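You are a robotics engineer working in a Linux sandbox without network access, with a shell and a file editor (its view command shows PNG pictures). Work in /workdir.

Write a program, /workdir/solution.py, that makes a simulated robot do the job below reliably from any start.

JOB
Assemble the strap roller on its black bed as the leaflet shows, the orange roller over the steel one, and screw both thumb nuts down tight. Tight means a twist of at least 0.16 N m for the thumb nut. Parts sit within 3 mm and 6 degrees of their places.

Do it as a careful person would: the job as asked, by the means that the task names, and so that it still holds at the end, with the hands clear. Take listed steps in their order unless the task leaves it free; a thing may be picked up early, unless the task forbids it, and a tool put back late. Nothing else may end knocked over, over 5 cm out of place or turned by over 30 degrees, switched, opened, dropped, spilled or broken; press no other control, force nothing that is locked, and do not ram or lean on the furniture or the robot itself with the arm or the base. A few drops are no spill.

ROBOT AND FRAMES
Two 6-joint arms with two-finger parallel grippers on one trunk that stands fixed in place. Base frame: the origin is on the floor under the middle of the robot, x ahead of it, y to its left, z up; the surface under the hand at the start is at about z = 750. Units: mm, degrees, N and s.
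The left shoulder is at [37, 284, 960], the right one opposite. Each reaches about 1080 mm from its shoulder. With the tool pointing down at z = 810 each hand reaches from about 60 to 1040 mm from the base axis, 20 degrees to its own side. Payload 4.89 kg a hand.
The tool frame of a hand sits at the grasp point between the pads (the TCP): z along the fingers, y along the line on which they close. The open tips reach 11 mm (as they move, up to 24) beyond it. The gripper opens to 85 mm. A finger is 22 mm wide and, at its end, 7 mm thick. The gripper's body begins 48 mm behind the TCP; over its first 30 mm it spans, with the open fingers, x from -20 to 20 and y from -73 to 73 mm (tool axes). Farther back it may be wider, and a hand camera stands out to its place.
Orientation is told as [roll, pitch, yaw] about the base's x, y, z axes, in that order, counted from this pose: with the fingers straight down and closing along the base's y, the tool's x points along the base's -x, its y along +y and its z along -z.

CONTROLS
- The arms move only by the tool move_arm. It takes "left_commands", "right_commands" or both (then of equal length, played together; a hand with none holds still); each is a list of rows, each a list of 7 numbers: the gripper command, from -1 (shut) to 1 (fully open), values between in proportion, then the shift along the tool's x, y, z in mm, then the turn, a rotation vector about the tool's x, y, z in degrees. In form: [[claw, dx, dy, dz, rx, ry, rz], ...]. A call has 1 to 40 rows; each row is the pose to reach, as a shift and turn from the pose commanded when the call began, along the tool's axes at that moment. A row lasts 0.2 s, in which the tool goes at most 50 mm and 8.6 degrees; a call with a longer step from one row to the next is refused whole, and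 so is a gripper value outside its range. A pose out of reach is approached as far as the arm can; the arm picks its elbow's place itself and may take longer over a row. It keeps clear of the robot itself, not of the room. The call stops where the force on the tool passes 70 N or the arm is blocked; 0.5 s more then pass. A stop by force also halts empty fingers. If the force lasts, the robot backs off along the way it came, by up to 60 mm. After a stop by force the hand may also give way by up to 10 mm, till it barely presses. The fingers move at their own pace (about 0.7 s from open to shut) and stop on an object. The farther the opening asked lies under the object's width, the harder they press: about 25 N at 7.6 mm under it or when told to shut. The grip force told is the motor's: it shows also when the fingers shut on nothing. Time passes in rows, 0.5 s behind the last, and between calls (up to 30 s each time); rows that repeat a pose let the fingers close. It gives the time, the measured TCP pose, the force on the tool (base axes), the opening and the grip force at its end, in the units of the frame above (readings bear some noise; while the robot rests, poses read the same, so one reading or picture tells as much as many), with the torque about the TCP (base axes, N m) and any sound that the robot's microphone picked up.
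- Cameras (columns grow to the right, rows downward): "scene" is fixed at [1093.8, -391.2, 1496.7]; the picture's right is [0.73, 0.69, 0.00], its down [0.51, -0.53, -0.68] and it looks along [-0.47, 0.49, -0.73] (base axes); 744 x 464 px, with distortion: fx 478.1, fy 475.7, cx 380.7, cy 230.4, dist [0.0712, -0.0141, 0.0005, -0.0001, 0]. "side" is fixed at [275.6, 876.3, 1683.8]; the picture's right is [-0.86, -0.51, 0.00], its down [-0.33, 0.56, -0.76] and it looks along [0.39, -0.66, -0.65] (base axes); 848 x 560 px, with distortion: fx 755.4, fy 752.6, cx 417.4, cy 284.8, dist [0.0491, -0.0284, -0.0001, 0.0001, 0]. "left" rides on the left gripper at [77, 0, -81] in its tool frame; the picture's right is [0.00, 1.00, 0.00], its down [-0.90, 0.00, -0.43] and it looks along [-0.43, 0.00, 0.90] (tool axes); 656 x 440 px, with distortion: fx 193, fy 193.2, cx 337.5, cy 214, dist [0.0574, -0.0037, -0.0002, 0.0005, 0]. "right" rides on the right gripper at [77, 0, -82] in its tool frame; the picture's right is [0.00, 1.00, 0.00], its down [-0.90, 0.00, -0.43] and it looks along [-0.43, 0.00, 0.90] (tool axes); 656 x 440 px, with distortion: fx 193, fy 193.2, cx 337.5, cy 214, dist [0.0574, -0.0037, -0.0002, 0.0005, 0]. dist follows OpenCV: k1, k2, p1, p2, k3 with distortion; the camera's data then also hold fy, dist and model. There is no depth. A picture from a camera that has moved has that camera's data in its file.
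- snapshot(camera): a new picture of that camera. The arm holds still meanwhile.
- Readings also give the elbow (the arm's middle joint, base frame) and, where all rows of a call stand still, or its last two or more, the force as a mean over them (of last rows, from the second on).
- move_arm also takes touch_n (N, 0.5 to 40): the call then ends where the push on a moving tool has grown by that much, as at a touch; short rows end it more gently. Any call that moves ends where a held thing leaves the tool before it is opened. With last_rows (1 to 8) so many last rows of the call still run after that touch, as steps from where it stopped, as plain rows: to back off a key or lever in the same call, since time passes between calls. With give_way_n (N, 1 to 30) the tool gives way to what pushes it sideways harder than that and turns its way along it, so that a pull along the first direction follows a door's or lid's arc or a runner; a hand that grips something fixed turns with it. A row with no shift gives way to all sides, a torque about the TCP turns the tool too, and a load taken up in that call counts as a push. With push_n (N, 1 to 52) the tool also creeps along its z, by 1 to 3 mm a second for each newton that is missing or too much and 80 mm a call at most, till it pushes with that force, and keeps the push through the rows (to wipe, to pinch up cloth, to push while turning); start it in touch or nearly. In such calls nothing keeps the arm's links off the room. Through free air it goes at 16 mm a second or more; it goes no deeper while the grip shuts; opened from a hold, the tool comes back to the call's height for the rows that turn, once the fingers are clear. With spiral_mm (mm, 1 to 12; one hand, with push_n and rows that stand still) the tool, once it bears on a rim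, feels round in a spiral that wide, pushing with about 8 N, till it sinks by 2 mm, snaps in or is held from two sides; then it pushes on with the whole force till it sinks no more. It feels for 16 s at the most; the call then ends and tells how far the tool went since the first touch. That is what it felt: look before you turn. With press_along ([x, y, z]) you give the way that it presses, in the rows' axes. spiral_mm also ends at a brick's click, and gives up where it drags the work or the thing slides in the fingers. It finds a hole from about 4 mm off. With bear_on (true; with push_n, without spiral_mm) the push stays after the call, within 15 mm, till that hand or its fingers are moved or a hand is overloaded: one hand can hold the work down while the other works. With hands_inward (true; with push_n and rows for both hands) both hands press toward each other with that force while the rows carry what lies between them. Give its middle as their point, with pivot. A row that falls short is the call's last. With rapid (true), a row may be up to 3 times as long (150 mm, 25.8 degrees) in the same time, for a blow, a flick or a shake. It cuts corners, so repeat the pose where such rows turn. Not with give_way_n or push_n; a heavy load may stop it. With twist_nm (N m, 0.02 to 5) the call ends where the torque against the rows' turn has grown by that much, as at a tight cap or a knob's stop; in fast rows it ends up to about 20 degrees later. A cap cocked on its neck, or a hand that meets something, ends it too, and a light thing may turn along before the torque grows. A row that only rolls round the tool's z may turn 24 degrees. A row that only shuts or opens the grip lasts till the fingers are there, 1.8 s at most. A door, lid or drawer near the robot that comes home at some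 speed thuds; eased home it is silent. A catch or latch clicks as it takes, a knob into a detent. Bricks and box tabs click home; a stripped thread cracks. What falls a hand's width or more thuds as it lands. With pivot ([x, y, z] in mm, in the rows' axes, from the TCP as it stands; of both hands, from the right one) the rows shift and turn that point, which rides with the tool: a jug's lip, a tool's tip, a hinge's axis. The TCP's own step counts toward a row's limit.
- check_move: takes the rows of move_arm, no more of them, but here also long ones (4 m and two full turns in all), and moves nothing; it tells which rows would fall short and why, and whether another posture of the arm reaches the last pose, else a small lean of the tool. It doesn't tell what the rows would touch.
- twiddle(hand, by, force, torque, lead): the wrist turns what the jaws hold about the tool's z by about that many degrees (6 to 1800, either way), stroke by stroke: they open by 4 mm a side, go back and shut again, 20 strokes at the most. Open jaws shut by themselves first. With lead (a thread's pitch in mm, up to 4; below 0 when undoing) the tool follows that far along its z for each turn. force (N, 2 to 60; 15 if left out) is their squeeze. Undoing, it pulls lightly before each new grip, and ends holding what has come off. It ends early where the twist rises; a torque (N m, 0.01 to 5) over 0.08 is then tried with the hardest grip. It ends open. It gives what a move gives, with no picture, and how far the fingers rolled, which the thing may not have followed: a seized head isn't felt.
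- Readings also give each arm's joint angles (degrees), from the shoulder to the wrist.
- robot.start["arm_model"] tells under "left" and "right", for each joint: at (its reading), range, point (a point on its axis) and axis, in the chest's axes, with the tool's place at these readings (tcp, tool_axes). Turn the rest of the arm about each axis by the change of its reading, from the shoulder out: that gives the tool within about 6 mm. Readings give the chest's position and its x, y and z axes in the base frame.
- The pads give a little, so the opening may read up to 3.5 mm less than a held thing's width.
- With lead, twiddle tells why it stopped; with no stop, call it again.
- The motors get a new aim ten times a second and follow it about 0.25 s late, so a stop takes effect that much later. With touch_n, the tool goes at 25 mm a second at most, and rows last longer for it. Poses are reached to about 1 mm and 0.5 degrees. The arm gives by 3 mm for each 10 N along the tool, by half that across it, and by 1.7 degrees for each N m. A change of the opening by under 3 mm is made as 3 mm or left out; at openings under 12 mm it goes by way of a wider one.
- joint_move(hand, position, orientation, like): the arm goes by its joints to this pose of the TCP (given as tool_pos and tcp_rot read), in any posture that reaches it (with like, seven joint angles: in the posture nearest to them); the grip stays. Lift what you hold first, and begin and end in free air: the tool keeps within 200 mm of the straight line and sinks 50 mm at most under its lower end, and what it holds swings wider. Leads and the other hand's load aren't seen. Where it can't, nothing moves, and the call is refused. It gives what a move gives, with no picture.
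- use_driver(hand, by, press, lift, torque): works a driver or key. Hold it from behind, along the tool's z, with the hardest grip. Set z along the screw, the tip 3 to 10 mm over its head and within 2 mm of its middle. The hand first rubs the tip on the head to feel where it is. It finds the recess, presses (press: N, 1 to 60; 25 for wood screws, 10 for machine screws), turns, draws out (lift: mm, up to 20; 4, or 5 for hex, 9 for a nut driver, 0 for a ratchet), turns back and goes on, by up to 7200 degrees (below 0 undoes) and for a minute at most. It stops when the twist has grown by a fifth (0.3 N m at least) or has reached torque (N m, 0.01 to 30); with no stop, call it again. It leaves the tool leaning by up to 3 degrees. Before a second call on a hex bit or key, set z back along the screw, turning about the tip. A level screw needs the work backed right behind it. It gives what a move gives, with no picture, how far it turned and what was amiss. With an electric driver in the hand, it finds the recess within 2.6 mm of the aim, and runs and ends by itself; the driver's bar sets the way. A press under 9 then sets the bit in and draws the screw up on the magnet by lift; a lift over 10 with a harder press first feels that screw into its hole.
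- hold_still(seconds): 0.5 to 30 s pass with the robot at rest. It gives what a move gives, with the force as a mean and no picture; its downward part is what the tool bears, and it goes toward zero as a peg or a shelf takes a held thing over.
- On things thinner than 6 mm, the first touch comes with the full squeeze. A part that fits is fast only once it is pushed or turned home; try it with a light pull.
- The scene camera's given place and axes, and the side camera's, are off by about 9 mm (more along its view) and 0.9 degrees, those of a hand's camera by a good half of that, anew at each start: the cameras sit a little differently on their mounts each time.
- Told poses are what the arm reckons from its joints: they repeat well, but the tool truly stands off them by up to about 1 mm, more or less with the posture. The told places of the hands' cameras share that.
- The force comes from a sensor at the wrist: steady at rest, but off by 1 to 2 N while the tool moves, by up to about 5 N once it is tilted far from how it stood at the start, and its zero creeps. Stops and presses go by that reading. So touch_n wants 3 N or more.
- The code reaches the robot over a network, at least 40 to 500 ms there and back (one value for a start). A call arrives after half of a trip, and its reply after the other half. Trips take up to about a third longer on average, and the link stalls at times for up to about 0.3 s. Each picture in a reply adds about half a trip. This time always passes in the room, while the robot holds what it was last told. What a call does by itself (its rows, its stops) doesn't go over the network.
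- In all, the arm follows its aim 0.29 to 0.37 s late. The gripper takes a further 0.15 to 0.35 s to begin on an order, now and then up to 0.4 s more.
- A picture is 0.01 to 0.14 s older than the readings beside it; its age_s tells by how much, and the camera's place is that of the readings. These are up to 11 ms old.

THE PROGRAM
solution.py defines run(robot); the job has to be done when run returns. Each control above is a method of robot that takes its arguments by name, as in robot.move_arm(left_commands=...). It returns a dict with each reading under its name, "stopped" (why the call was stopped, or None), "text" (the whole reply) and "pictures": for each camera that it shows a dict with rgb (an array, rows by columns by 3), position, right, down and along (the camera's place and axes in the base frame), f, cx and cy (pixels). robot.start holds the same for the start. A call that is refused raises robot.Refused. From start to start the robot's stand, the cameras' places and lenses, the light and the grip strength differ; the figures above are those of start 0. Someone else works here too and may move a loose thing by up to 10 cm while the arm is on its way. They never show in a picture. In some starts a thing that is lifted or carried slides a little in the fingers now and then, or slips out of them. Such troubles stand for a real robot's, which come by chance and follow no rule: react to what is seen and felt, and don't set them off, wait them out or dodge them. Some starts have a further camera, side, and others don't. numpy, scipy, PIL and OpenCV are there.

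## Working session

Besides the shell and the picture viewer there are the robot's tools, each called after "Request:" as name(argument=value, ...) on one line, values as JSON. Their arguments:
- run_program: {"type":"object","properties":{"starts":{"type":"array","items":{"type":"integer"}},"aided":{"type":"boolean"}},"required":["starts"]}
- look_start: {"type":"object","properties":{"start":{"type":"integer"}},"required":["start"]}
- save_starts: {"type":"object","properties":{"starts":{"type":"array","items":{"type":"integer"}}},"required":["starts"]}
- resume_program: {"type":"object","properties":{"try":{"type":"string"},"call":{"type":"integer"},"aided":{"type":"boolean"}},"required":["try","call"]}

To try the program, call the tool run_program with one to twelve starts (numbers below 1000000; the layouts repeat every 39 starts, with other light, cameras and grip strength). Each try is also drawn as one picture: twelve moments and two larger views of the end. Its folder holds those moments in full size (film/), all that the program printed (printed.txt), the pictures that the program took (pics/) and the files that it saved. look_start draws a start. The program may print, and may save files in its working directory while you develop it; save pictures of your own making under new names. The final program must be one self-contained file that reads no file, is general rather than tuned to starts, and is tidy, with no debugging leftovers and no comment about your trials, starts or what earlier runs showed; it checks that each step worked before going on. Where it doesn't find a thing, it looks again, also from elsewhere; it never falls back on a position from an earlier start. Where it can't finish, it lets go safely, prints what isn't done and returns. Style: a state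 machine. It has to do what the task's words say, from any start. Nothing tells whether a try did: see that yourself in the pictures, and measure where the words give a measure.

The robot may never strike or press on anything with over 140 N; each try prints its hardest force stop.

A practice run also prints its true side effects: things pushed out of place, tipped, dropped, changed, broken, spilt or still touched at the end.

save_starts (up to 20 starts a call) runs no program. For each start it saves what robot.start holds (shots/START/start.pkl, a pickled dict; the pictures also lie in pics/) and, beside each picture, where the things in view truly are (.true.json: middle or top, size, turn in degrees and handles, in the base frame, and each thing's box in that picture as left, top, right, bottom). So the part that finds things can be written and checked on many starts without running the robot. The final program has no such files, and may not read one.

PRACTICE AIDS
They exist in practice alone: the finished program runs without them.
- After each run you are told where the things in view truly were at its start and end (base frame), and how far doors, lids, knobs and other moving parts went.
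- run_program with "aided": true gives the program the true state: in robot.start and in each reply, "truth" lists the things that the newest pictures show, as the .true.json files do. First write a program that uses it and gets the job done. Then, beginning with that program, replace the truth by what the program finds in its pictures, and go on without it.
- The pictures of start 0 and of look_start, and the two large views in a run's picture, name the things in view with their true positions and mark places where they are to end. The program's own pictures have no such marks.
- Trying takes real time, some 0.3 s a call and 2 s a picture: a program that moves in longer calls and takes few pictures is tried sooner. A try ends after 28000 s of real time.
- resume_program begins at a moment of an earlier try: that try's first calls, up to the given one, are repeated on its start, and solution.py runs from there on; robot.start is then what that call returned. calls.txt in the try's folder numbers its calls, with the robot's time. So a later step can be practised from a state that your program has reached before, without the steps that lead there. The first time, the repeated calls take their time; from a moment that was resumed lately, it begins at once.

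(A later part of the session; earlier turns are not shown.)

```bash
cd /workdir && cat src/p4_hand.py src/p5_plan.py
```

```text
# ---------------------------------------------------------------- moving

REACH_MARGIN = 4.0
WRIST_LIMIT = 166.0
LEAN_LIMIT = 65.0


class Trouble(Exception):
    """A step did not go as planned."""


def shifted(place, shift):
    place = place.copy()
    place[..., :3, 3] += shift
    return place


def raised(place, height):
    return shifted(place, np.multiply.outer(height, Z))


def backed(tool, distance):
    return tool @ pose(-distance * Z)


def lean_of(place, up=1):
    """The angle between a pose's z and the vertical."""
    return np.degrees(np.arccos(np.clip(up * place[..., 2, 2], -1, 1)))


class Hand:
    """One arm: its geometry, its camera's mount and its commands."""

    def __init__(self, robot, name):
        self.robot, self.name = robot, name
        self.side = 1 if name == "left" else -1
        model, chest = robot.start["arm_model"][name], np.array(robot.start["chest position"])
        self.shoulder = chest + model["point"][0]
        self.read(robot.start)
        self.aim, self.asked = self.tool, FULL_OPENING
        self.told_mount = inverse(self.tool) @ camera_pose(robot.start["pictures"][name])
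        self.mount_error = np.zeros(6)
        self.held = None

    @property
    def mount(self):
        return self.told_mount @ nudged(np.eye(4), self.mount_error)

    @property
    def downward(self):
        return (-self.aim[2, :3]).tolist()

    def read(self, reply):
        turn = Rotation.from_euler("xyz", reply[self.name + "_tcp_rot"], degrees=True).as_matrix()
        self.tool = pose(reply[self.name + "_tool_pos"], turn @ DOWN)
        self.opening = reply[self.name + "_opening"]
        self.force = np.array(reply[self.name + "_wrist_force"])
        self.torque = np.array(reply[self.name + "_ft_torque"])
        self.reply = reply

    def wrist(self, tool):
        """Where the hand's and the forearm's ends of the wrist are, and the arm's sideways axis."""
        near = tool[..., :3, 3] - HAND_LENGTH * tool[..., :3, 2]
        x, y, _ = np.moveaxis(near - self.shoulder, -1, 0)
        heading = np.arctan2(y, x) + self.side * np.arcsin(np.minimum(1.0, SIDE_OFFSET / np.hypot(x, y)))
        sideways = np.stack([-np.sin(heading), np.cos(heading), 0 * heading], -1)
        return near, near - WRIST_OFFSET * unit(np.cross(tool[..., :3, 2], sideways)), sideways

    def reach(self, tool):
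        """How much farther the arm could stretch at this pose, and how far its last joint is turned."""
        near, far, sideways = self.wrist(tool)
        span = far - self.shoulder
        stretch = np.sqrt((span ** 2).sum(-1) - (span * sideways).sum(-1) ** 2)
        x, y = (((far - near) * tool[..., :3, k]).sum(-1) for k in (0, 1))
        return UPPER_ARM + FOREARM - stretch, np.degrees(np.arctan2(y, x))

    def reaches(self, tool, margin=REACH_MARGIN):
        spare, roll = self.reach(tool)
        return (spare >= margin) & (np.abs(roll) <= WRIST_LIMIT) & (lean_of(tool, -1) < LEAN_LIMIT)

    def inward(self, tool):
        return unit((self.shoulder - self.wrist(tool)[1]) * [1, 1, 0])

    def within_reach(self, tool):
        """The pose, drawn toward the shoulder as far as the arm's length demands."""
        for _ in range(3):
            tool = shifted(tool, self.inward(tool) * max(0.0, REACH_MARGIN - self.reach(tool)[0]))
        return tool

    def body(self, tool, opening):
        """The gripper, and where it leans far also the wrist."""
        gripper = hand_body(round(opening)).at(tool)
        if lean_of(tool, -1) < 20:
            return gripper
        near, far, sideways = self.wrist(tool)
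        ahead = unit(near - far)
        return Boxes.join([gripper, Boxes([beam(near, far, sideways, 45, 45), beam(
            far - 55 * self.side * sideways, far + 180 * self.side * sideways, ahead, 50, 50)])])

    def between(self, start, goal):
        """A function that gives the poses along a straight move; the wrist turns the way that its limits allow."""
        swings, spins = [], []
        for tool in (start, goal):
            axis = np.cross(-Z, tool[:3, 2])
            swings.append(unit(axis) * lean_of(tool, -1))
            upright = about(swings[-1], -1) @ tool[:3, :3] @ DOWN
            spins.append(np.degrees(np.arctan2(upright[1, 0], upright[0, 0])))
        rolled = self.reach(goal)[1] - self.reach(start)[1]
        spins[1] += 360 * np.round((rolled - spins[1] + spins[0]) / 360)

        def at(share):
            swing, spin, place = ((1 - share) * a + share * b for a, b in (swings, spins, (start[:3, 3], goal[:3, 3])))
            return pose(place, about(swing, 1) @ about(Z, spin) @ DOWN)

        return at, np.linalg.norm(goal[:3, 3] - start[:3, 3]), np.hypot(np.linalg.norm(swings[1] - swings[0]), spins[1] - spins[0])

    def rows(self, tools):
        """The poses as commands, with turns that run on past a half turn."""
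        rows, before = [], np.zeros(3)
        for tool in tools:
            step = inverse(self.aim) @ tool
            turn = np.degrees(rotvec(step[:3, :3]))
            before = turn - 360 * unit(turn) * (np.linalg.norm(turn - before) > 180)
            rows.append(np.r_[2 * self.asked / FULL_OPENING - 1, step[:3, 3], before].tolist())
        return rows

    def play(self, tools, opening=None, **options):
        """Runs the poses as rows, and returns why the move was stopped, if it was."""
        self.asked = self.asked if opening is None else min(max(opening, 0.0), FULL_OPENING)
        for first in range(0, len(tools), 40):
            chunk = tools[first:first + 40]
            self.read(self.robot.move_arm(**{self.name + "_commands": self.rows(chunk)}, **options))
            stopped = self.reply["stopped"]
            self.aim = self.tool if "push_n" in options else self.aim_after([self.aim, *chunk], stopped)
            self.check_grip()
            if stopped:
                return stopped
        return None

    def aim_after(self, way, stopped):
        """The pose that stands commanded after a move along the way."""
        if stopped and "on the row's line" in stopped:
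            line = [nudged(a, share * difference(b, a)) for a, b in zip(way, way[1:]) for share in np.linspace(0, 1, 20)]
            return min(line, key=lambda tool: np.linalg.norm(difference(tool, self.tool) * [1, 1, 1, 60, 60, 60]))
        lag = difference(self.tool, way[-1])
        astray = np.linalg.norm(lag[:3]) > 1.2 + 0.35 * np.linalg.norm(self.force) or np.linalg.norm(lag[3:]) > 0.02
        return self.tool if stopped or astray else way[-1]

    def check_grip(self):
        left = "left the tool" in (self.reply["stopped"] or "")
        if self.held and (left or self.opening < min(jaw.width for jaw in self.held.kind.jaws) - 4):
            self.held.go_missing()
            raise Trouble("the part has left the fingers")

    def follow(self, way, step=None, opening=None, **options):
        """Moves through the poses in straight lines, by a step in each row, and slower at the ends and corners."""
        way, step = [self.aim, *way], step or (22.0 if self.held else 42.0)
        legs = [self.between(start, goal) for start, goal in zip(way, way[1:])]
        marks = np.cumsum([0] + [max(length / step, angle / 6.8, 1e-3) for _, length, angle in legs])
        headings = unit(np.diff([tool[:3, 3] for tool in way], axis=0))
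        corners = marks[np.r_[True, (headings[1:] * headings[:-1]).sum(1) < 0.6, True]]
        tools, done = [], 0.0
        while done < marks[-1]:
            done = min(marks[-1], done + min(1.0, max(0.35, 6 / step) + 0.5 * np.abs(corners - done).min()))
            leg = np.searchsorted(marks, done) - 1
            tools.append(legs[leg][0]((done - marks[leg]) / (marks[leg + 1] - marks[leg])))
        return self.play(tools, opening, **options)

    def settle(self, goal):
        """Goes to a pose nearby, and makes up for what a load or friction holds the arm back."""
        self.follow([goal], 8.0)
        error = difference(goal, self.tool)
        if np.linalg.norm(error[:3]) > 0.7:
            self.play([nudged(self.aim, error)] * 2)

    def roll(self, angle, step, advance=0.0, **options):
        """Turns the hand about its own axis, and advances along it."""
        shares = np.linspace(0, 1, 1 + int(np.ceil(abs(angle) / step + 1e-6)))[1:]
        return self.play([self.aim @ pose(share * advance * Z, about(Z, share * angle)) for share in shares], **options)

    def tighten(self, angle, torque):
        """Screws in what is between the fingers, by the angle at most, and tells whether it took the torque."""
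        self.read(self.robot.twiddle(hand=self.name, by=angle, lead=PITCH, torque=torque))
        self.aim, self.asked = self.tool, self.opening
        return "rose to the torque asked" in (self.reply["stopped"] or "")

    def set_fingers(self, opening):
        self.play([self.aim] * 2, opening)

    def rest(self):
        self.read(self.robot.hold_still(seconds=0.5))
        self.check_grip()

    def look(self):
        self.rest()
        return View(self, self.robot.snapshot(camera=self.name)["pictures"][self.name])


# ---------------------------------------------------------------- planning

APPROACH = 55.0      # the fingers come and go along this much of the tool's axis
LIFT = 25.0          # a part leaves its rest, and comes to it, along this much of the vertical
SLACK = 5.0          # the fingers open at least this much wider than a part
LEAST_GAP = 0.3
RELAY_COST = 6.0


@dataclass(eq=False)
class Transfer:
    """One pick and place. The grip is the tool's pose in the part's frame; the target is its seat or a rest."""
    hand: Hand
    grip: np.ndarray
    width: float
    source: np.ndarray
    target: np.ndarray
    to_seat: bool
    cost: float


def corners_of(body):
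    return (body.middle[:, None] + (SIGNS * body.half[:, None]) @ body.axes.transpose(0, 2, 1)).reshape(-1, 3)


def grip_at(jaw, angle, sign, tip):
    """The tool's pose in the part's frame, leaning about the closing axis, with the middle of the tips at a point."""
    z = about(jaw.axis, angle) @ (X if jaw.axis[2] else -Z)
    return pose(tip - z * tip_length(jaw.width), np.column_stack([np.cross(sign * jaw.axis, z), sign * jaw.axis, z]))


def preferred_tips(kind, jaw):
    """(lean, point of the tips, cost) of the grips that serve to mount a part."""
    for angle, (i, point), (j, past) in product((*np.arange(-180, 180, 7.5), -3, 3), enumerate(jaw.points), enumerate(jaw.passes)):
        if abs(angle) <= kind.swing:
            yield angle, point + past * grip_at(jaw, angle, 1, 0)[:3, 2], 1.2 * kind.jaws.index(jaw) + 0.8 * ((i + 1) // 2 + j)


def makeshift_tips(kind, jaw):
    """The same of all further grips that get enough of the faces between the pads to move a part that lies badly."""
    middle, _, half = jaw.between
    half = half * (1 - jaw.axis)
    face = middle + half * np.array(list(product(np.linspace(-0.9, 0.9, 10), repeat=3)))
    area, stride = 4 * half[half > 0].prod(), max(4.5, half.max() / 3.5)
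    for angle in range(-180, 180, 15) if kind.swing == 180 else ():
        x, _, z = grip_at(jaw, angle, 1, 0)[:3, :3].T
        for aside, depth in product(np.arange(-3, 4) * stride, (5, 9, 14, 22)):
            under = np.abs(face @ x - middle @ x - aside) < 11
            tip = (face[under] @ z).min(initial=99) + depth
            held = face[under & (face @ z < tip)]
            if area * len(held) / len(face) > min(110, 0.45 * area):
                lever = np.linalg.norm((held.mean(0) - kind.shape.core) * (1 - jaw.axis))
                yield angle, x * (middle @ x + aside) + z * tip, 3 + (lever / 15) ** 2 + 150 * len(face) / area / len(held)


@lru_cache(maxsize=None)
def grips_for(kind, tips):
    """Ways to hold a part: (tool's pose in the part's frame, width, cost)."""
    grips = []
    for jaw in kind.jaws:
        for angle, tip, cost in tips(kind, jaw):
            tools = [grip_at(jaw, angle, sign, tip) for sign in (1, -1)]
            grips += [(tool, jaw.width, cost) for tool in tools if hand_body(jaw.width + 4).at(tool).gap(kind.shape.body, 2.0) > 1]
    return grips


def way_out(hand, tool):
    return [hand.within_reach(backed(tool, distance)) for distance in (APPROACH / 2, APPROACH)]


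def clearance(hand, tool, width, lift, obstacles, slack=SLACK):
    """The least room around the hand as it comes and goes, with and without the part. Room below counts for more."""
    gap = hand.body(raised(tool, 1.5), width + slack).gap(obstacles, 10.0)
    if gap < LEAST_GAP:
        return gap
    stations = [*((raised(tool, height), width) for height in np.linspace(0, lift, 3)),
                *((place, width + slack) for place in way_out(hand, tool))]
    return min(gap, *(hand.body(raised(place, 1.5), opening).gap(obstacles, 10.0) for place, opening in stations))


def tightness_cost(gap):
    return np.where(gap < LEAST_GAP, np.inf, 3.0 * ramp(gap, 9, 1) ** 2 + 4.0 * ramp(gap, 2, 0))


def posture_costs(hand, places, lifts, tools, rows, columns):
    """What grips at places, both given by their numbers, cost the arm in lean, turn and stretch."""
    costs = np.full(len(rows), np.inf)
    upright = -(places[rows, 2, :3] * tools[columns, :3, 2]).sum(1) > np.cos(np.radians(LEAN_LIMIT))
    poses = places[rows[upright]] @ tools[columns[upright]]
    spare, roll = hand.reach(poses)
    spare = np.minimum(spare, hand.reach(raised(poses, lifts[rows[upright]]))[0])
    cost = (lean_of(poses, -1) / 22) ** 2 + (roll / 120) ** 2 + 1.5 * ramp(spare, 30, 0) ** 2
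    costs[upright] = np.where((spare < REACH_MARGIN) | (np.abs(roll) > WRIST_LIMIT - 8), np.inf, cost)
    return costs


def standing_on(board, obstacles):
    """The obstacles that rise above the board."""
    tall = corners_of(obstacles)[:, 2].reshape(-1, 8).max(1) > board[2, 3] + 2
    return Boxes.of(obstacles.middle[tall], obstacles.axes[tall], obstacles.half[tall])


def free_spots(board, obstacles, near):
    """A few spots of the board with room around them, near the given points; the best comes first."""
    spots = apply(board, grid(np.add(BOARD_X, (25, -25)), np.add(BOARD_Y, (25, -25)), 12))
    above = standing_on(board, obstacles)
    room = np.array([Boxes([(spot + 30 * Z, LEVEL, (0, 0, 30))]).gap(above, 50.0) for spot in spots])
    merit = room - 0.06 * sum(np.linalg.norm(spots - point, axis=1) for point in near) - 0.1 * spots[:, 0]
    taken = []
    for spot in spots[np.argsort(-merit)]:
        if len(taken) < 6 and all(np.linalg.norm(spot - other) > 40 for other in taken):
            taken.append(spot)
    return taken


def resting_places(kind, board, obstacles, near):
    """Poses on free spots of the board where a part can be set down and taken anew."""
    places, above = [], standing_on(board, obstacles)
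    for spot, (turn, height, _), heading in product(free_spots(board, obstacles, near), kind.rests, range(0, 360, 30)):
        place = pose(spot + height * Z, about(Z, heading) @ board[:3, :3] @ turn)
        body = kind.shape.body.at(place)
        corners = apply(inverse(board), corners_of(body))
        if within(corners, BOARD_X, BOARD_Y).all() and corners[:, 2].min() < 1 and body.gap(above, 10.0) > 8:
            places.append(place)
    return places


def cheapest_chain(costs, first, sources, rests, seats):
    """The cheapest (place, grip) pairs that lead from a source over up to two rests to a seat, and their cost."""
    reached = first if first is not None else costs[sources].min(0)
    history, best = [], (np.inf, 0, 0)
    for relays in range(3 if len(rests) else 1):
        total = reached + costs[seats].min(0)
        best = min(best, (total.min(), relays, total.argmin()))
        if relays == 2 or not len(rests) or best[0] < reached.min() + RELAY_COST:
            break
        put = reached + costs[rests]
        taken = put.min(1)[:, None] + costs[rests] + RELAY_COST
        history.append((put.argmin(1), taken.argmin(0)))
        reached = taken.min(0)
    cost, relays, grip = best
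    chain = [(seats[costs[seats, grip].argmin()], grip)]
    for put_with, taken_from in reversed(history[:relays]):
        rest = taken_from[grip]
        chain += [(rests[rest], grip), (rests[rest], put_with[rest])]
        grip = put_with[rest]
    if first is None:
        chain.append((sources[costs[sources, grip].argmin()], grip))
    return cost, chain[::-1]


def floor_costs(kind, places, grips):
    """What it costs the hand to keep off the surface on which the part rests, at each place with each grip."""
    outlines = np.array([apply(tool, corners_of(hand_body(width + SLACK))) for _, tool, width, _ in grips], np.float32)
    ups, which = np.unique(places[:, 2, :3].round(2), axis=0, return_inverse=True)
    gaps = [(outlines @ up.astype(np.float32)).min(1) - (kind.shape.points @ up).min() + 1.5 for up in ups]
    return tightness_cost(np.reshape(gaps, (len(ups), len(grips))))[which.ravel()]


def best_transfer(part, step, seat, hands, obstacles, lift, stops):
    """The first transfer of the best way to get the part to its seat, by way of the given rests if need be."""
    kind, place = part.kind, part.place()
    alike = [pose(turn=turn) for turn in kind.alike]
    groups = [[place @ turn for turn in alike], stops, [seat @ turn for turn in alike]]
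    places = np.array([p for group in groups for p in group])
    sources, rests, seats = np.split(np.arange(len(places)), np.cumsum([len(group) for group in groups])[:2])
    lifts = np.repeat([lift, LIFT, step.entry + 8], [len(group) for group in groups])
    grips = [(hand, *grip) for hand in hands for grip in grips_for(kind, preferred_tips)]
    if part.holder:
        grips.insert(0, (part.holder, inverse(part.pose), round(part.holder.opening), 0.0))
    mounting = len(grips)
    grips += [(hand, *grip) for hand in hands if stops for grip in grips_for(kind, makeshift_tips)]
    tools = np.array([tool for _, tool, _, _ in grips])
    floor = np.zeros((len(places), len(grips)), np.float32)
    floor[rests], floor[seats, mounting:] = floor_costs(kind, places[rests], grips), np.inf
    costs = np.zeros_like(floor) + np.float32([cost / 2 for *_, cost in grips])
    for hand in hands:
        wanted = np.isfinite(floor) & np.array([grip[0] is hand for grip in grips])
        costs[wanted] += posture_costs(hand, places, lifts, tools, *np.nonzero(wanted))
    if kind is NUT:
        leans = lean_of(seat @ tools, -1)
        costs[seats] += np.where(leans < 5, leans, np.inf)
    first = np.r_[0.0, np.full(len(grips) - 1, np.inf)] if part.holder else None
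    total, checked = costs + floor, np.zeros(costs.shape, bool)
    for batch in range(400):
        cost, chain = cheapest_chain(total, first, sources, rests, seats)
        if cost == np.inf:
            break
        if all(checked[link] for link in chain):
            hand, tool, width, _ = grips[chain[0][1]]
            source, target = (place, chain[0][0]) if part.holder else (places[chain[0][0]], chain[1][0])
            return Transfer(hand, tool, width, source, places[target], target in seats, cost)
        for link in [link for link in chain if not checked[link]]:
            rows = next((group for group in (sources, seats) if link[0] in group), np.array(link[:1]))
            waiting = np.where(checked[rows], np.inf, total[rows])
            cheapest = np.unravel_index(np.argsort(waiting, None)[:min(batch, np.isfinite(waiting).sum())], waiting.shape)
            for row, column in {link, *zip(rows[cheapest[0]], cheapest[1])}:
                hand, tool, width, _ = grips[column]
                gap = clearance(hand, places[row] @ tool, width, lifts[row], obstacles)
                total[row, column], checked[row, column] = costs[row, column] + tightness_cost(gap), True
    return None


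def plan_transfer(part, step, seat, hands, board, obstacles, lift=LIFT):
    """How to move a part next, from where it lies or is held: to its seat, or to a rest for a new grip. None if no way."""
    direct = best_transfer(part, step, seat, hands, obstacles, lift, [])
    if direct and direct.cost < RELAY_COST + 2:
        return direct
    stops = resting_places(part.kind, board, obstacles, (part.place()[:3, 3], seat[:3, 3]))
    return best_transfer(part, step, seat, hands, obstacles, lift, stops) or direct


def plan_drag(part, hands, board, obstacles):
    """A hand, a pose of its shut fingers on top of a part, and a level shift that gains the part room. None if no way."""
    place, above = part.place(), standing_on(board, obstacles)
    body, eye = part.kind.shape.body.at(place), raised(place, 200.0)[:3, 3]
    top = eye - body.first_hit(eye, [eye - Z])[0] * Z

    def merit(shift):
        gaps = [body.at(pose(share * shift + 3 * Z)).gap(above) for share in (0.2, 0.6, 1.0)]
        return sum(gaps) + 3 * min(gaps) - 0.2 * abs(shift @ place[:3, 1]) - 0.05 * shift[0]

    for shift in sorted((35 * about(Z, angle) @ X for angle in range(0, 360, 30)), key=merit, reverse=True)[:3]:
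        for lean, side, heading, hand in product(range(0, 45, 10), range(0, 360, 45), (0, 45, -45, 90, -90, 135, -135), hands):
            turn = about(about(Z, side) @ X, lean) @ about(Z, heading) @ DOWN
            tool = pose(top - tip_length(0) * turn[:, 2], turn)
            way = [shifted(tool, share * shift + height * Z) for share, height in product((0, 0.5, 1), (3, LIFT))]
            if hand.reaches(np.array(way)).all() and all(hand.body(station, 0).gap(obstacles) > 2 for station in way):
                return hand, tool, shift
    return None


def hump(values):
    """The least profile above the values that rises once and falls once, a little wider than they are."""
    wide = np.maximum.reduce([values, np.r_[values[1:], values[-1]], np.r_[values[0], values[:-1]]])
    return np.minimum(np.maximum.accumulate(wide), np.maximum.accumulate(wide[::-1])[::-1])


def plan_route(hand, goal, opening, obstacles):
    """Poses that lead to the goal over the obstacles and within reach; a part in the fingers stays low."""
    start, part = hand.aim, hand.held
    at, length, angle = hand.between(start, goal)
    line = np.array([at(share) for share in np.linspace(0, 1, 2 + int(max(length / 15, angle / 8)))])
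    inward = hand.inward(line)
    lowest = min(start[2, 3], goal[2, 3])
    heights = np.full(len(line), lowest) if part else line[:, 2, 3].copy()
    draws, room = np.zeros(len(line)), 12.0 if part else 18.0

    @lru_cache(maxsize=None)
    def fault(k, height, draw):
        tool = shifted(line[k], (height - line[k, 2, 3]) * Z + draw * inward[k])
        if hand.reach(tool)[0] < REACH_MARGIN - 0.5:
            return 0.0, 6.0
        body = Boxes.join([hand.body(tool, opening)] + ([part.kind.shape.body.at(part.place(tool))] if part else []))
        return 8.0 * (body.gap(obstacles, room) < room), 0.0

    for _ in range(80):
        way = list(zip(range(len(line)), hump(heights), hump(draws)))
        faults = np.array([fault(*station) for station in way])
        if not faults.any():
            return [shifted(line[k], (height - line[k, 2, 3]) * Z + draw * inward[k]) for k, height, draw in way] + [goal]
        heights = np.where(faults[:, 0], hump(heights) + faults[:, 0], heights)
        draws = np.where(faults[:, 1], hump(draws) + faults[:, 1], draws)
    raise Trouble("no free way leads there")


def vantage(hand, point, distance, heading, tilt, obstacles):
    """A free pose, as near to the wish as the arm allows, from which the hand's camera sees the point; or None."""
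    axis = np.cross(unit((point - hand.shoulder) * [1, 1, 0]), Z)
    for lean, farther in sorted(product(range(0, 50, 4), range(0, 160, 20)), key=lambda wish: wish[0] * 4 + wish[1]):
        turn = about(axis, lean) @ about(Z, heading) @ about(Y, -tilt) @ DOWN
        tool = pose(point - turn @ apply(hand.mount, (distance + farther) * unit([0, -0.12, 1])), turn)
        if hand.reaches(tool, 10.0) and hand.body(tool, FULL_OPENING).gap(obstacles) > 22:
            return tool
    return None
```

```bash
cd /workdir && cat src/p6_room.py
```

```text
# ---------------------------------------------------------------- the workplace

SURE, LIKELY, ABSENT = 0.45, 0.35, 0.2   # levels of evidence for a pose
BED_SPREAD = np.array([8, 8, 1.0, 0.001, 0.001, 0.05])
SLIDING = np.array([3, 3, 0.15, 0.001, 0.001, 0.03])
IN_ITS_SEAT = np.array([0.4, 0.4, 0.2, 0.004, 0.004, 0.02])
IN_THE_FINGERS = np.array([0.8, 0.7, 1.5, 0.008, 0.03, 0.015])


def heading_of(place):
    return np.degrees(np.arctan2(place[1, 0], place[0, 0]))


class Room:
    """What is known of the workplace, and the ways to find out more."""

    def __init__(self, robot):
        self.hands = [Hand(robot, "left"), Hand(robot, "right")]
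        self.bed, self.board = Thing(BED), Thing(BOARD)
        self.parts = [Thing(step.kind) for step in dict.fromkeys(STEPS)]
        self.things = [self.bed, self.board, *self.parts]
        self.level = TABLE_Z + BOARD_THICK

    def obstacles(self, but=None):
        return bodies(thing for thing in self.things if thing is not but)

    def unexplored(self):
        """The obstacles, and a layer over the whole workplace in which a missing part may stand."""
        layer = Boxes([block((-400, 400), (-700, 500), (-BOARD_THICK, 75))])
        return Boxes.join([self.obstacles()] + ([] if self.board.pose is None else [layer.at(self.board.pose)]))

    def go(self, hand, goal, opening=None, obstacles=None):
        obstacles = self.obstacles() if obstacles is None else obstacles
        if hand.follow(plan_route(hand, goal, max(hand.opening, opening or 0), obstacles), opening=opening):
            raise Trouble(f"the {hand.name} hand was stopped on its way")

    def park(self, hand):
        place = pose([430, 380 * hand.side, 1100], DOWN)
        if np.linalg.norm(hand.tool[:3, 3] - place[:3, 3]) > 30:
            self.go(hand, place, obstacles=self.unexplored())

    def travel(self, hand, goal, opening=None, obstacles=None):
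        self.park(self.hands[hand is self.hands[0]])
        self.go(hand, goal, opening, obstacles)

    def hand_for(self, point):
        return max(self.hands, key=lambda hand: (hand.held is not None, hand.reach(pose(point, DOWN))[0]))

    def view_of(self, hand, point, distance, heading=0.0, tilt=0.0):
        goal = vantage(hand, point, distance, heading, tilt, self.unexplored())
        if goal is None:
            raise Trouble("there is no place to look from")
        self.travel(hand, goal, None if hand.held else FULL_OPENING, self.unexplored())
        return hand.look()

    def levelled(self, place):
        return pose([*place[:2, 3], self.level], about(Z, heading_of(place)))

    def bed_in(self, view, spots, headings):
        places = candidates(BED, [view], [], spots, [(about(Z, heading), 0 * Z) for heading in headings], 5)
        return best_pose(self.bed, places, [view], self.things, ON_A_SURFACE * [1, 1, 10, 1, 1, 1])

    def find_bed(self):
        """Looks from above at one stretch of the table after the other, until the bed shows clearly."""
        for (x, y), spread in zip(((600, 80), (600, -120), (620, 260), (520, 0)), (30, 30, 30, 180)):
            hand = self.hand_for([x, y, self.level])
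            self.travel(hand, pose([x, y, self.level + 270], about(Y, -15) @ DOWN))
            spots = grid((x + 20, x + 420), (y - 300, y + 300), 4) + self.level * Z
            score, place = self.bed_in(hand.look(), spots, np.arange(-spread, spread, 3))
            if score > SURE:
                self.bed.pose = self.levelled(place)
                return
        raise Trouble("the bed is not in sight")

    def calibrate(self):
        """Looks at the bed from all sides, and finds its pose and the cameras' mounts that agree with all views."""
        views, self.board.pose = [], self.bed.pose
        for hand in self.hands:
            matched = 0
            for heading, tilt in ((0, 25), (90, 0), (0, -8), (-90, 0), (45, 15), (-45, 15), (110, 10), (-110, 10)):
                view = self.view_of(hand, apply(self.bed.pose, [0, 0, 45]), 240, heading, tilt)
                spots = apply(self.bed.pose, grid((-24, 24), (-24, 24), 2))
                score, place = self.bed_in(view, spots, heading_of(self.bed.pose) + np.arange(-3, 4))
                if score > SURE:
                    view.fix = difference(self.bed.pose @ inverse(place) @ view.tool, view.told)
                    views.append(view)
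                    matched += 1
                    fit(views, self.things, {self.bed: BED_SPREAD}, FINE[:3], calibrate=True)
                if matched == 4:
                    break
            else:
                raise Trouble(f"the {hand.name} camera does not show the bed well enough")
        self.board.pose = self.bed.pose
        fit(views, self.things, {self.bed: BED_SPREAD, self.board: BED_SPREAD}, calibrate=True)
        return views

    def spots(self, xs, ys):
        """Places in a range of the board's frame, each on the surface that lies there: bed, board or table."""
        local = grid(xs, ys, 2.5)
        local[:, 2] = np.where(within(local, BOARD_X, BOARD_Y), 0, -BOARD_THICK)
        spots = apply(self.board.pose, local)
        spots[within(apply(inverse(self.bed.pose), spots), BED_X, BED_Y), 2] += BED_TOP
        return spots

    def at_rest(self, part, views, spots, rests):
        """The best pose, with its evidence, in which a missing part may rest flat on one of the spots."""
        known = [t for t in self.things if t.pose is not None and t.holder is None and t is not self.board]
        places = candidates(part.kind, views, known, spots, resting_turns(part.kind, rests, self.board.pose), 6)
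        places = [place for place in places if part.kind.shape.body.at(place).gap(bodies(known), 1.0) > -4]
        return best_pose(part, places, views, self.things, ON_A_SURFACE)

    def at_a_slant(self, part, views, xs, ys):
        """The same at any slant and height in a range of the board's frame, where it touches something."""
        known = [t for t in self.things if t.pose is not None and t.holder is None]
        spots = np.concatenate([grid(xs, ys, 4) + height * Z for height in range(-20, 180, 4)])
        places = SlantSearch(part.kind, views, known).climb(apply(self.board.pose, spots))
        places = [place for place in places if -5 < part.kind.shape.body.at(place).gap(bodies(known)) < 6]
        return best_pose(part, distinct(part.kind, places, 10, 4.0), views, self.things, ANY_WAY / 3)

    def locate(self, part, views, point, reach, guesses):
        """The best pose of a missing part around a point, with its evidence. Plain poses are preferred."""
        xs, ys = ((middle - reach, middle + reach) for middle in apply(inverse(self.board.pose), point)[:2])
        plain = max(self.at_rest(part, views, self.spots(xs, ys), part.kind.rests),
                    best_pose(part, guesses, views, self.things, ANY_WAY / 3), key=lambda result: result[0])
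        slanting = self.at_a_slant(part, views, xs, ys)
        return slanting if slanting[0] > plain[0] + 0.05 else plain

    def find_parts(self, views):
        """Looks along the board, finds the parts on it, and refines the calibration with them."""
        scans = []
        for y in np.linspace(BOARD_Y[1] - 60, BOARD_Y[0] + 60, 5):
            point = apply(self.board.pose, [0, y, 10])
            scans.append(self.view_of(self.hand_for(point), point, 230))
        spots = self.spots(BOARD_X, BOARD_Y)
        for part in sorted(self.parts, key=lambda part: part.kind.colour == "grey"):
            score, place = self.at_rest(part, scans, spots, part.kind.rests[:1])
            part.pose = place if score > SURE else None
        free = {part: ON_A_SURFACE for part in self.parts if part.pose is not None}
        fit(views + scans, self.things, {self.bed: BED_SPREAD / 3, self.board: BED_SPREAD / 3, **free}, calibrate=True)
        self.level = self.board.pose[2, 3]

    def track_bed(self, view):
        """Follows the bed, which is loose, in a new picture, and tells whether it shows there."""
        score, place = best_pose(self.bed, [self.levelled(self.bed.pose)], [view], self.things, SLIDING)
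        for reach, step, turn in ((20, 2, 8), (120, 3, 40)):
            if score < SURE:
                spots = apply(self.levelled(self.bed.pose), grid((-reach, reach), (-reach, reach), step))
                _, place = self.bed_in(view, spots, heading_of(self.bed.pose) + np.arange(-turn, turn + 1, 2))
                if place is not None:
                    score, place = best_pose(self.bed, [self.levelled(place)], [view], self.things, SLIDING)
        if score > SURE:
            self.bed.pose = place
        return score > SURE

    def look_for_bed(self, hand):
        """Follows the bed from higher up and from other sides."""
        point = apply(self.bed.pose, [0, 0, 45])
        if not any(self.track_bed(self.view_of(hand, point, 320, heading)) for heading in (0, 70, -70)):
            raise Trouble("the bed is not where it was")

    def confirm(self, part, view, spread=ON_A_SURFACE):
        """Refines a part's pose in a new picture; where it is no longer there, it counts as missing."""
        places = [part.pose @ pose(turn=about(Z, spin)) for spin in ((0, 10, 20) if part.kind is NUT else (0,))]
        score, place = best_pose(part, places, [view], self.things, spread)
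        if score > SURE:
            part.pose = place
        else:
            part.go_missing()
        return score > SURE

    def review(self, view):
        """Loose parts that a picture should show clearly, and does not, count as missing. Tells whether any do."""
        near = [part for part in self.parts if part.pose is not None and part.step is None
                and np.linalg.norm(part.pose[:3, 3] - view.camera[:3, 3]) < 260 and view.showing(part, self.things)[1] > 0.8]
        gone = [part for part in near if best_pose(part, [part.pose], [view], self.things, ON_A_SURFACE / 3)[0] < ABSENT]
        for part in gone:
            part.go_missing()
        return bool(gone)

    def search(self, part, guesses):
        """Looks for a missing part, first around where it was, then along the board and the table."""
        x, y, _ = np.zeros(3) if part.last_seen is None else apply(inverse(self.board.pose), part.last_seen[:3, 3])
        others = sorted(product((0, -150), range(250, -551, -160)), key=lambda c: np.hypot(c[0] - x, c[1] - y) - c[0])
        for x, y in [(np.clip(x, -200, 40), y), *others]:
            point = apply(self.board.pose, [x, y, 10])
            hand = self.hand_for(point)
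            views = [self.view_of(hand, point, 250, heading) for heading in (-45, 45)]
            score, place = self.locate(part, views, point, 130, guesses)
            if score > LIKELY:
                score, place = self.look_closer(part, place, views, guesses)
            if score > SURE:
                part.pose = place
                return True
        return False

    def look_closer(self, part, place, views, guesses):
        """Looks from near by and from several sides at where a missing part seems to be, and locates it anew."""
        point, hand = place[:3, 3], self.hand_for(place[:3, 3])
        obstacles = Boxes.join([self.unexplored(), part.kind.shape.body.at(place)])
        for heading, tilt in ((100, 10), (0, 20), (-100, 10)):
            goal = vantage(hand, point, 170, heading, tilt, obstacles)
            if goal is not None:
                self.travel(hand, goal, FULL_OPENING, obstacles)
                views = [*views, hand.look()]
        return self.locate(part, views, point, 25, guesses)

    def measure_held(self, view):
        """Finds how the part sits in the fingers, where it may have slid down or swung, and tells whether it shows."""
        part, tool = view.hand.held, view.tool
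        expected, pads = part.place(tool), apply(tool, (tip_length(view.opening) - 8) * Z)
        spots = np.array([pads + x * tool[:3, 0] - z * Z for x in np.arange(-2, 2.1) for z in np.arange(-8, 18.1)])
        swings = [about(tool[:3, 1], angle) for angle in range(-45, 46, 3)]
        turns = [(swing @ expected[:3, :3], swing @ (expected[:3, 3] - pads)) for swing in swings]
        places = [inverse(tool) @ place for place in candidates(part.kind, [view], [], spots, turns, 3)]
        score, place = best_pose(part, [part.pose], [view], self.things, IN_THE_FINGERS)
        other_score, other = best_pose(part, places, [view], self.things, IN_THE_FINGERS)
        if other_score > score + 0.06:
            score, place = other_score, other
        if score > LIKELY:
            part.pose = place
        return score > LIKELY
```

```bash
cd /workdir && cat src/p7_job.py
```

```text
# ---------------------------------------------------------------- the job

TOUCH = 5.0          # N
TIGHTENING = 0.26    # N m
SEATED = 4.5         # a part that hangs on a rim or a pin lies twice as far off its seat, or more
SPIRALS = 2          # searches by feel before the part is lifted and measured anew
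PATIENCE = 20        # plans and troubles in one step before the job is given up


class Job:
    """The state machine. Each state is a method that returns the next."""

    def __init__(self, robot):
        self.robot, self.room, self.todo = robot, Room(robot), list(STEPS)
        self.part = self.transfer = None
        self.sought = set()
        self.surveyed = self.tight = False
        self.tries = self.spirals = 0

    def run(self):
        state = self.survey
        while state and self.tries < PATIENCE + 5:
            try:
                state = state()
            except (Trouble, self.robot.Refused) as trouble:
                print(f"{self.step.name}: {trouble}")
                self.tries += 1
                state = self.recover
        print("Not done: " + ", ".join(step.name for step in dict.fromkeys(self.todo)) if self.todo else "Done.")

    @property
    def step(self):
        return (self.todo or STEPS[-1:])[0]

    @property
    def hand(self):
        return self.transfer.hand

    def cheeks(self):
        return [part for part in self.room.parts if any(part.step is CHEEK_STEPS[side] for side in self.step.slots)]

    @property
    def seat(self):
        """The step's seat, shifted by the play of the cheeks whose slots lead to it."""
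        mouth = [0, -11, 37]
        shifts = [apply(cheek.pose, mouth) - apply(cheek.step.seat, mouth) for cheek in self.cheeks()] or [np.zeros(3)]
        return self.room.bed.pose @ shifted(self.step.seat, np.mean(shifts, 0) * [1, 1, 0])

    @property
    def entry(self):
        """How far above its target the part first meets something."""
        return self.step.entry if self.transfer.to_seat else 0.0

    @property
    def height(self):
        """How far above its target the hand has the part."""
        return apply(self.hand.tool, inverse(self.transfer.grip)[:3, 3])[2] - self.transfer.target[2, 3]

    @property
    def threaded(self):
        return self.part.kind is NUT and self.transfer.to_seat

    def above_target(self, height):
        return raised(self.transfer.target @ self.transfer.grip, height)

    def offset_of(self, part):
        """How far a part is beside its seat, and how far above it."""
        offset = part.place()[:3, 3] - self.seat[:3, 3]
        return np.linalg.norm(offset[:2]), offset[2]

    def lift_for(self, part):
        """How far a part has to rise to come free: a part in or near its seat must leave its guides."""
        beside, above = self.offset_of(part)
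        return max(LIFT, self.step.entry + 8 - max(above, 0)) if beside < 15 else LIFT

    def plan(self, part):
        room = self.room
        return plan_transfer(part, self.step, self.seat, room.hands, room.board.pose, room.obstacles(part), self.lift_for(part))

    def slack_at(self, tool):
        """The widest opening beyond the part's width that leaves the hand as much room as it can have."""
        gaps = {slack: min(6.0, clearance(self.hand, tool, self.transfer.width, 0, self.room.obstacles(self.part), slack))
                for slack in (SLACK, 10.0, 16.0)}
        return max(slack for slack, gap in gaps.items() if gap >= gaps[SLACK] - 0.5)

    def reach_in(self, tool):
        """Moves the open fingers along their way in, as far as the given pose."""
        hand = self.hand
        way = [place for place in way_out(hand, tool) if apply(inverse(hand.tool), place[:3, 3])[2] > 10]
        hand.follow([*way, tool], 4.0, touch_n=TOUCH)
        if np.linalg.norm(hand.tool[:3, 3] - tool[:3, 3]) > 3:
            raise Trouble("the fingers met something on their way in")

    def accept(self):
        """Ends the step if the part was seen in its seat, and tells whether it was."""
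        part, seat = self.part, self.seat
        if part.pose is None or part.kind is not self.step.kind:
            return False
        if part.kind is NUT:
            seated = self.tight and np.hypot(*self.offset_of(part)) < SEATED
        else:
            seated = mismatch(part.kind, part.pose, seat) < SEATED
            part.pose = nearest_alike(part.kind, seat, part.pose[:3, :3]) if seated else part.pose
        if seated:
            part.hand_over(base=self.room.bed)
            part.step, self.tries, self.tight = self.todo.pop(0), 0, False
        return seated

    # The states

    def survey(self):
        self.room.find_bed()
        self.room.find_parts(self.room.calibrate())
        self.surveyed = True
        return self.choose

    def choose(self):
        """Decides what comes next: to search for a missing part, or to fetch the one that the leaflet asks for."""
        parts, step = self.room.parts, self.step
        self.transfer, self.tries = None, self.tries + 1
        if not self.todo or self.tries > PATIENCE:
            return self.finish
        for self.part in parts:
            if self.part.step is step:
                self.part.hand_over()
                self.part.step = None
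            if self.part.pose is None and (self.part.kind is step.kind or self.part not in self.sought):
                return self.search
        loose = [part for part in parts if part.kind is step.kind and part.step is None]
        for self.part in sorted(loose, key=lambda part: self.offset_of(part)[0]):
            self.transfer = self.plan(self.part)
            if self.transfer:
                return self.approach
        return self.drag

    def drag(self):
        """Draws a part that offers no useful grip into the open, with the shut fingers on its top."""
        room, part = self.room, self.part
        plan, obstacles = plan_drag(part, room.hands, room.board.pose, room.obstacles(part)), room.obstacles()
        part.go_missing()
        if plan is None:
            raise Trouble("the fingers cannot get at the part")
        hand, tool, shift = plan
        room.travel(hand, raised(tool, LIFT), 0.0, obstacles)
        if hand.follow([raised(tool, -6)], 2.5, touch_n=TOUCH):
            hand.follow([shifted(hand.aim, shift)], 3.0, push_n=7.0, press_along=hand.downward)
        hand.follow([hand.within_reach(raised(hand.aim, 50))], 12.0)
        return self.choose

    def search(self):
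        due = self.part.kind is self.step.kind
        heights = [0.0, self.step.last_rim, THREAD_START, self.step.entry] if due else []
        if self.room.search(self.part, [raised(self.seat, height) for height in heights]):
            self.accept()
        elif self.part in self.sought:
            print(f"{self.step.name}: the part is nowhere to be seen")
            return self.finish
        else:
            self.sought.add(self.part)
        return self.choose

    def approach(self):
        """Goes to the start of the way in, and makes sure from there that the part lies where it is thought to."""
        room, hand, part, transfer = self.room, self.hand, self.part, self.transfer
        tool = transfer.source @ transfer.grip
        room.travel(hand, way_out(hand, tool)[-1], transfer.width + self.slack_at(tool))
        view = hand.look()
        room.confirm(part, view)
        if room.review(view) or part.pose is None or mismatch(part.kind, part.pose, transfer.source) > 5:
            return self.choose
        part.pose = transfer.source = nearest_alike(part.kind, part.pose, transfer.source[:3, :3])
        hand.follow(way_out(hand, transfer.source @ transfer.grip)[-1:], 8.0)
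        return self.make_room

    def make_room(self):
        """Where the leaflet overhangs the way in, the back of a finger eases it aside by a few millimetres."""
        hand, tool, opening = self.hand, self.transfer.source @ self.transfer.grip, self.hand.asked
        edge = LEAFLET_EDGE.at(self.room.board.pose)
        back = next(back for back in range(99) if hand.body(backed(tool, back), opening).gap(edge) > 1.5)
        if back > 2:
            beside = backed(tool, back)
            self.reach_in(beside)
            hand.set_fingers(opening + 12)
            hand.follow([beside @ pose(6.5 * Y * np.sign(tool[:3, 1] @ self.room.board.pose[:3, 0])), beside], 2.0)
            hand.set_fingers(opening)
        return self.grasp

    def grasp(self):
        """Takes the part and lifts it. A nut that is on its stud already stays there."""
        hand, part, transfer = self.hand, self.part, self.transfer
        self.reach_in(transfer.source @ transfer.grip)
        hand.set_fingers(0.0)
        if not -3.5 < hand.opening - transfer.width < 2:
            raise Trouble("the fingers did not close on the part")
        lift, (beside, above) = self.lift_for(part), self.offset_of(part)
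        part.hand_over(hand)
        part.pose[1, 3] = inverse(transfer.grip)[1, 3]
        if self.threaded and beside < 2.5 and above < THREAD_START + 3:
            transfer.grip, transfer.target = inverse(part.pose), raised(part.place(), -above)
            return self.lower
        if hand.follow([raised(hand.aim, lift)], 5.0, touch_n=15.0):
            part.hand_over()
            raise Trouble("the part is stuck")
        return self.carry

    def carry(self):
        """Brings the part beside its target, so that the camera sees both."""
        hand, part, obstacles = self.hand, self.part, self.room.obstacles()
        body = Boxes.join([hand_body(round(hand.opening)), part.kind.shape.body.at(part.pose)])
        for higher, aside in product((16, 36, 56), (40, 20, 0)):
            above = self.above_target(self.entry + higher)
            tool = hand.within_reach(shifted(above, -aside * unit(above[:3, 0] * [1, 1, 0])))
            way = [shifted(above, share * (tool - above)[:3, 3]) for share in np.linspace(1, 0, 6)]
            gaps = [body.at(station).gap(obstacles) for station in way]
            edges = apply(part.place(tool), part.kind.shape.points[::5])
            if gaps[0] > 6 and min(gaps) > min(5, gaps[-1] - 1) and not obstacles.hides(apply(tool, hand.mount[:3, 3]), edges, 3.0).any():
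                break
        self.room.travel(hand, tool)
        return self.align

    def align(self):
        """Measures the part and its target in one picture, and holds the part right above the target."""
        room, hand, part, transfer = self.room, self.hand, self.part, self.transfer
        view = hand.look()
        if not room.measure_held(view):
            room.go(hand, shifted(hand.aim, 30 * Z + 40 * hand.inward(hand.aim)))
            view = hand.look()
            if not room.measure_held(view):
                return self.set_down
        if mismatch(part.kind, inverse(transfer.grip), part.pose) > 4:
            return self.replan
        if transfer.to_seat:
            if not room.track_bed(view):
                room.look_for_bed(hand)
                return self.replan
            fit([view], room.things, {room.bed: SLIDING / 3, **{cheek: IN_ITS_SEAT for cheek in self.cheeks()}})
            if mismatch(part.kind, self.seat, transfer.target) > 10:
                return self.replan
            transfer.target = nearest_alike(part.kind, self.seat, transfer.target[:3, :3])
        transfer.grip, self.spirals = inverse(part.pose), 0
        level = max(self.entry + 14, self.height)
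        hand.follow([hand.within_reach(self.above_target(level)), self.above_target(self.entry + 4)], 10.0)
        hand.settle(self.above_target(self.entry + 4))
        return self.lower

    def replan(self):
        """Plans anew for a part that has shifted in the fingers, or for a bed that has moved."""
        self.tries += 1
        transfer = self.plan(self.part) if self.tries <= PATIENCE else None
        if transfer is None:
            return self.set_down
        self.transfer = transfer
        return self.carry

    def lower(self):
        """Lowers the part by touch, for as long as it makes way."""
        start, bottom = self.height, THREAD_START if self.threaded else 0.0
        self.hand.follow([raised(self.hand.aim, -max(start - bottom + 4, 2.0))], 1.8, touch_n=TOUCH)
        if bottom + 2 < self.height < start - 2:
            return self.lower
        if self.transfer.to_seat and self.height > self.step.last_rim - 3:
            return self.feel
        if self.transfer.to_seat and self.height < -2.2:
            raise Trouble("the part has swung in the fingers")
        return self.run_down if self.threaded else self.release

    def feel(self):
        """Feels for the opening when the part bears on a rim, and sets the part straight again."""
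        hand = self.hand
        if self.spirals == SPIRALS:
            raise Trouble("the part does not go in")
        self.spirals += 1
        hand.play([hand.aim] * 2, push_n=9.0, spiral_mm=1.0 + self.spirals, press_along=hand.downward)
        straight = self.above_target(self.height + 1.0)
        straight[:2, 3] += (self.part.place() - self.transfer.target)[:2, 3] / 2
        hand.follow([straight], 8.0)
        return self.lower

    def run_down(self):
        """Spins the nut down to a little above its seat, in strokes as long as the wrist allows."""
        hand = self.hand
        self.part.hand_over()
        to_go = (min(self.height, THREAD_START) - 2.0) / PITCH * 360
        while True:
            stroke = 30 * (max(0.0, min(to_go, WRIST_LIMIT + hand.reach(hand.aim)[1])) // 30)
            to_go = 0.0 if hand.roll(stroke, 23.5, stroke / 360 * PITCH, twist_nm=0.12) else to_go - stroke
            hand.set_fingers(self.transfer.width + 9)
            hand.roll(30 * np.ceil((hand.reach(hand.aim)[1] - (WRIST_LIMIT if to_go >= 30 else 0)) / 30), 23.5)
            if to_go < 30:
                return self.tighten
            hand.set_fingers(0.0)

    def tighten(self):
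        self.tight = self.hand.tighten(min(1800.0, 720 + max(self.height, 0.0) / PITCH * 360), TIGHTENING)
        self.part.pose = raised(self.transfer.target, max(self.height, 0.0))
        return self.release

    def release(self):
        hand = self.hand
        self.part.hand_over()
        hand.set_fingers(self.transfer.width + min(10.0, self.slack_at(hand.tool)))
        hand.follow(way_out(hand, hand.aim), 12.0)
        return self.check

    def check(self):
        """Looks at the part that was let go; it counts as mounted only where it is seen in its seat."""
        room, part, view = self.room, self.part, self.hand.look()
        if not self.transfer.to_seat:
            room.confirm(part, view)
            return self.choose
        room.track_bed(view)
        room.confirm(part, view, ANY_WAY / 6)
        if not self.accept():
            raise Trouble("the part is not in its seat")
        fit([view], room.things, {part: IN_ITS_SEAT})
        return self.choose

    def recover(self):
        """Takes the hand out of its tight spot, and goes on from what is known."""
        if not self.surveyed:
            return self.survey if self.tries < 3 else self.finish
        if self.transfer is None:
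            return self.choose
        hand = self.hand
        if hand.held:
            hand.follow([hand.within_reach(raised(hand.aim, self.lift_for(hand.held)))], 5.0, touch_n=15.0)
            return self.carry if self.tries <= PATIENCE else self.set_down
        hand.set_fingers(max(hand.opening, self.transfer.width + SLACK))
        self.transfer = None
        hand.follow(way_out(hand, hand.aim), 12.0)
        return self.choose

    def set_down(self):
        """Puts the part on a free spot of the board, just as it hangs in the fingers."""
        room, hand, part, transfer = self.room, self.hand, self.part, self.transfer
        turn = part.place()[:3, :3]
        transfer.grip, transfer.to_seat = inverse(part.pose), False
        for spot in free_spots(room.board.pose, room.obstacles(), [hand.tool[:3, 3]]):
            transfer.target = pose(spot - (part.kind.shape.points @ turn[2]).min() * Z, turn)
            if hand.reaches(self.above_target(LIFT)):
                room.travel(hand, self.above_target(LIFT))
                break
        hand.follow([raised(hand.aim, -self.height - 10)], 2.5, touch_n=TOUCH)
        return self.release

    def finish(self):
        for hand in self.room.hands:
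            self.room.park(hand)


def run(robot):
    Job(robot).run()
```

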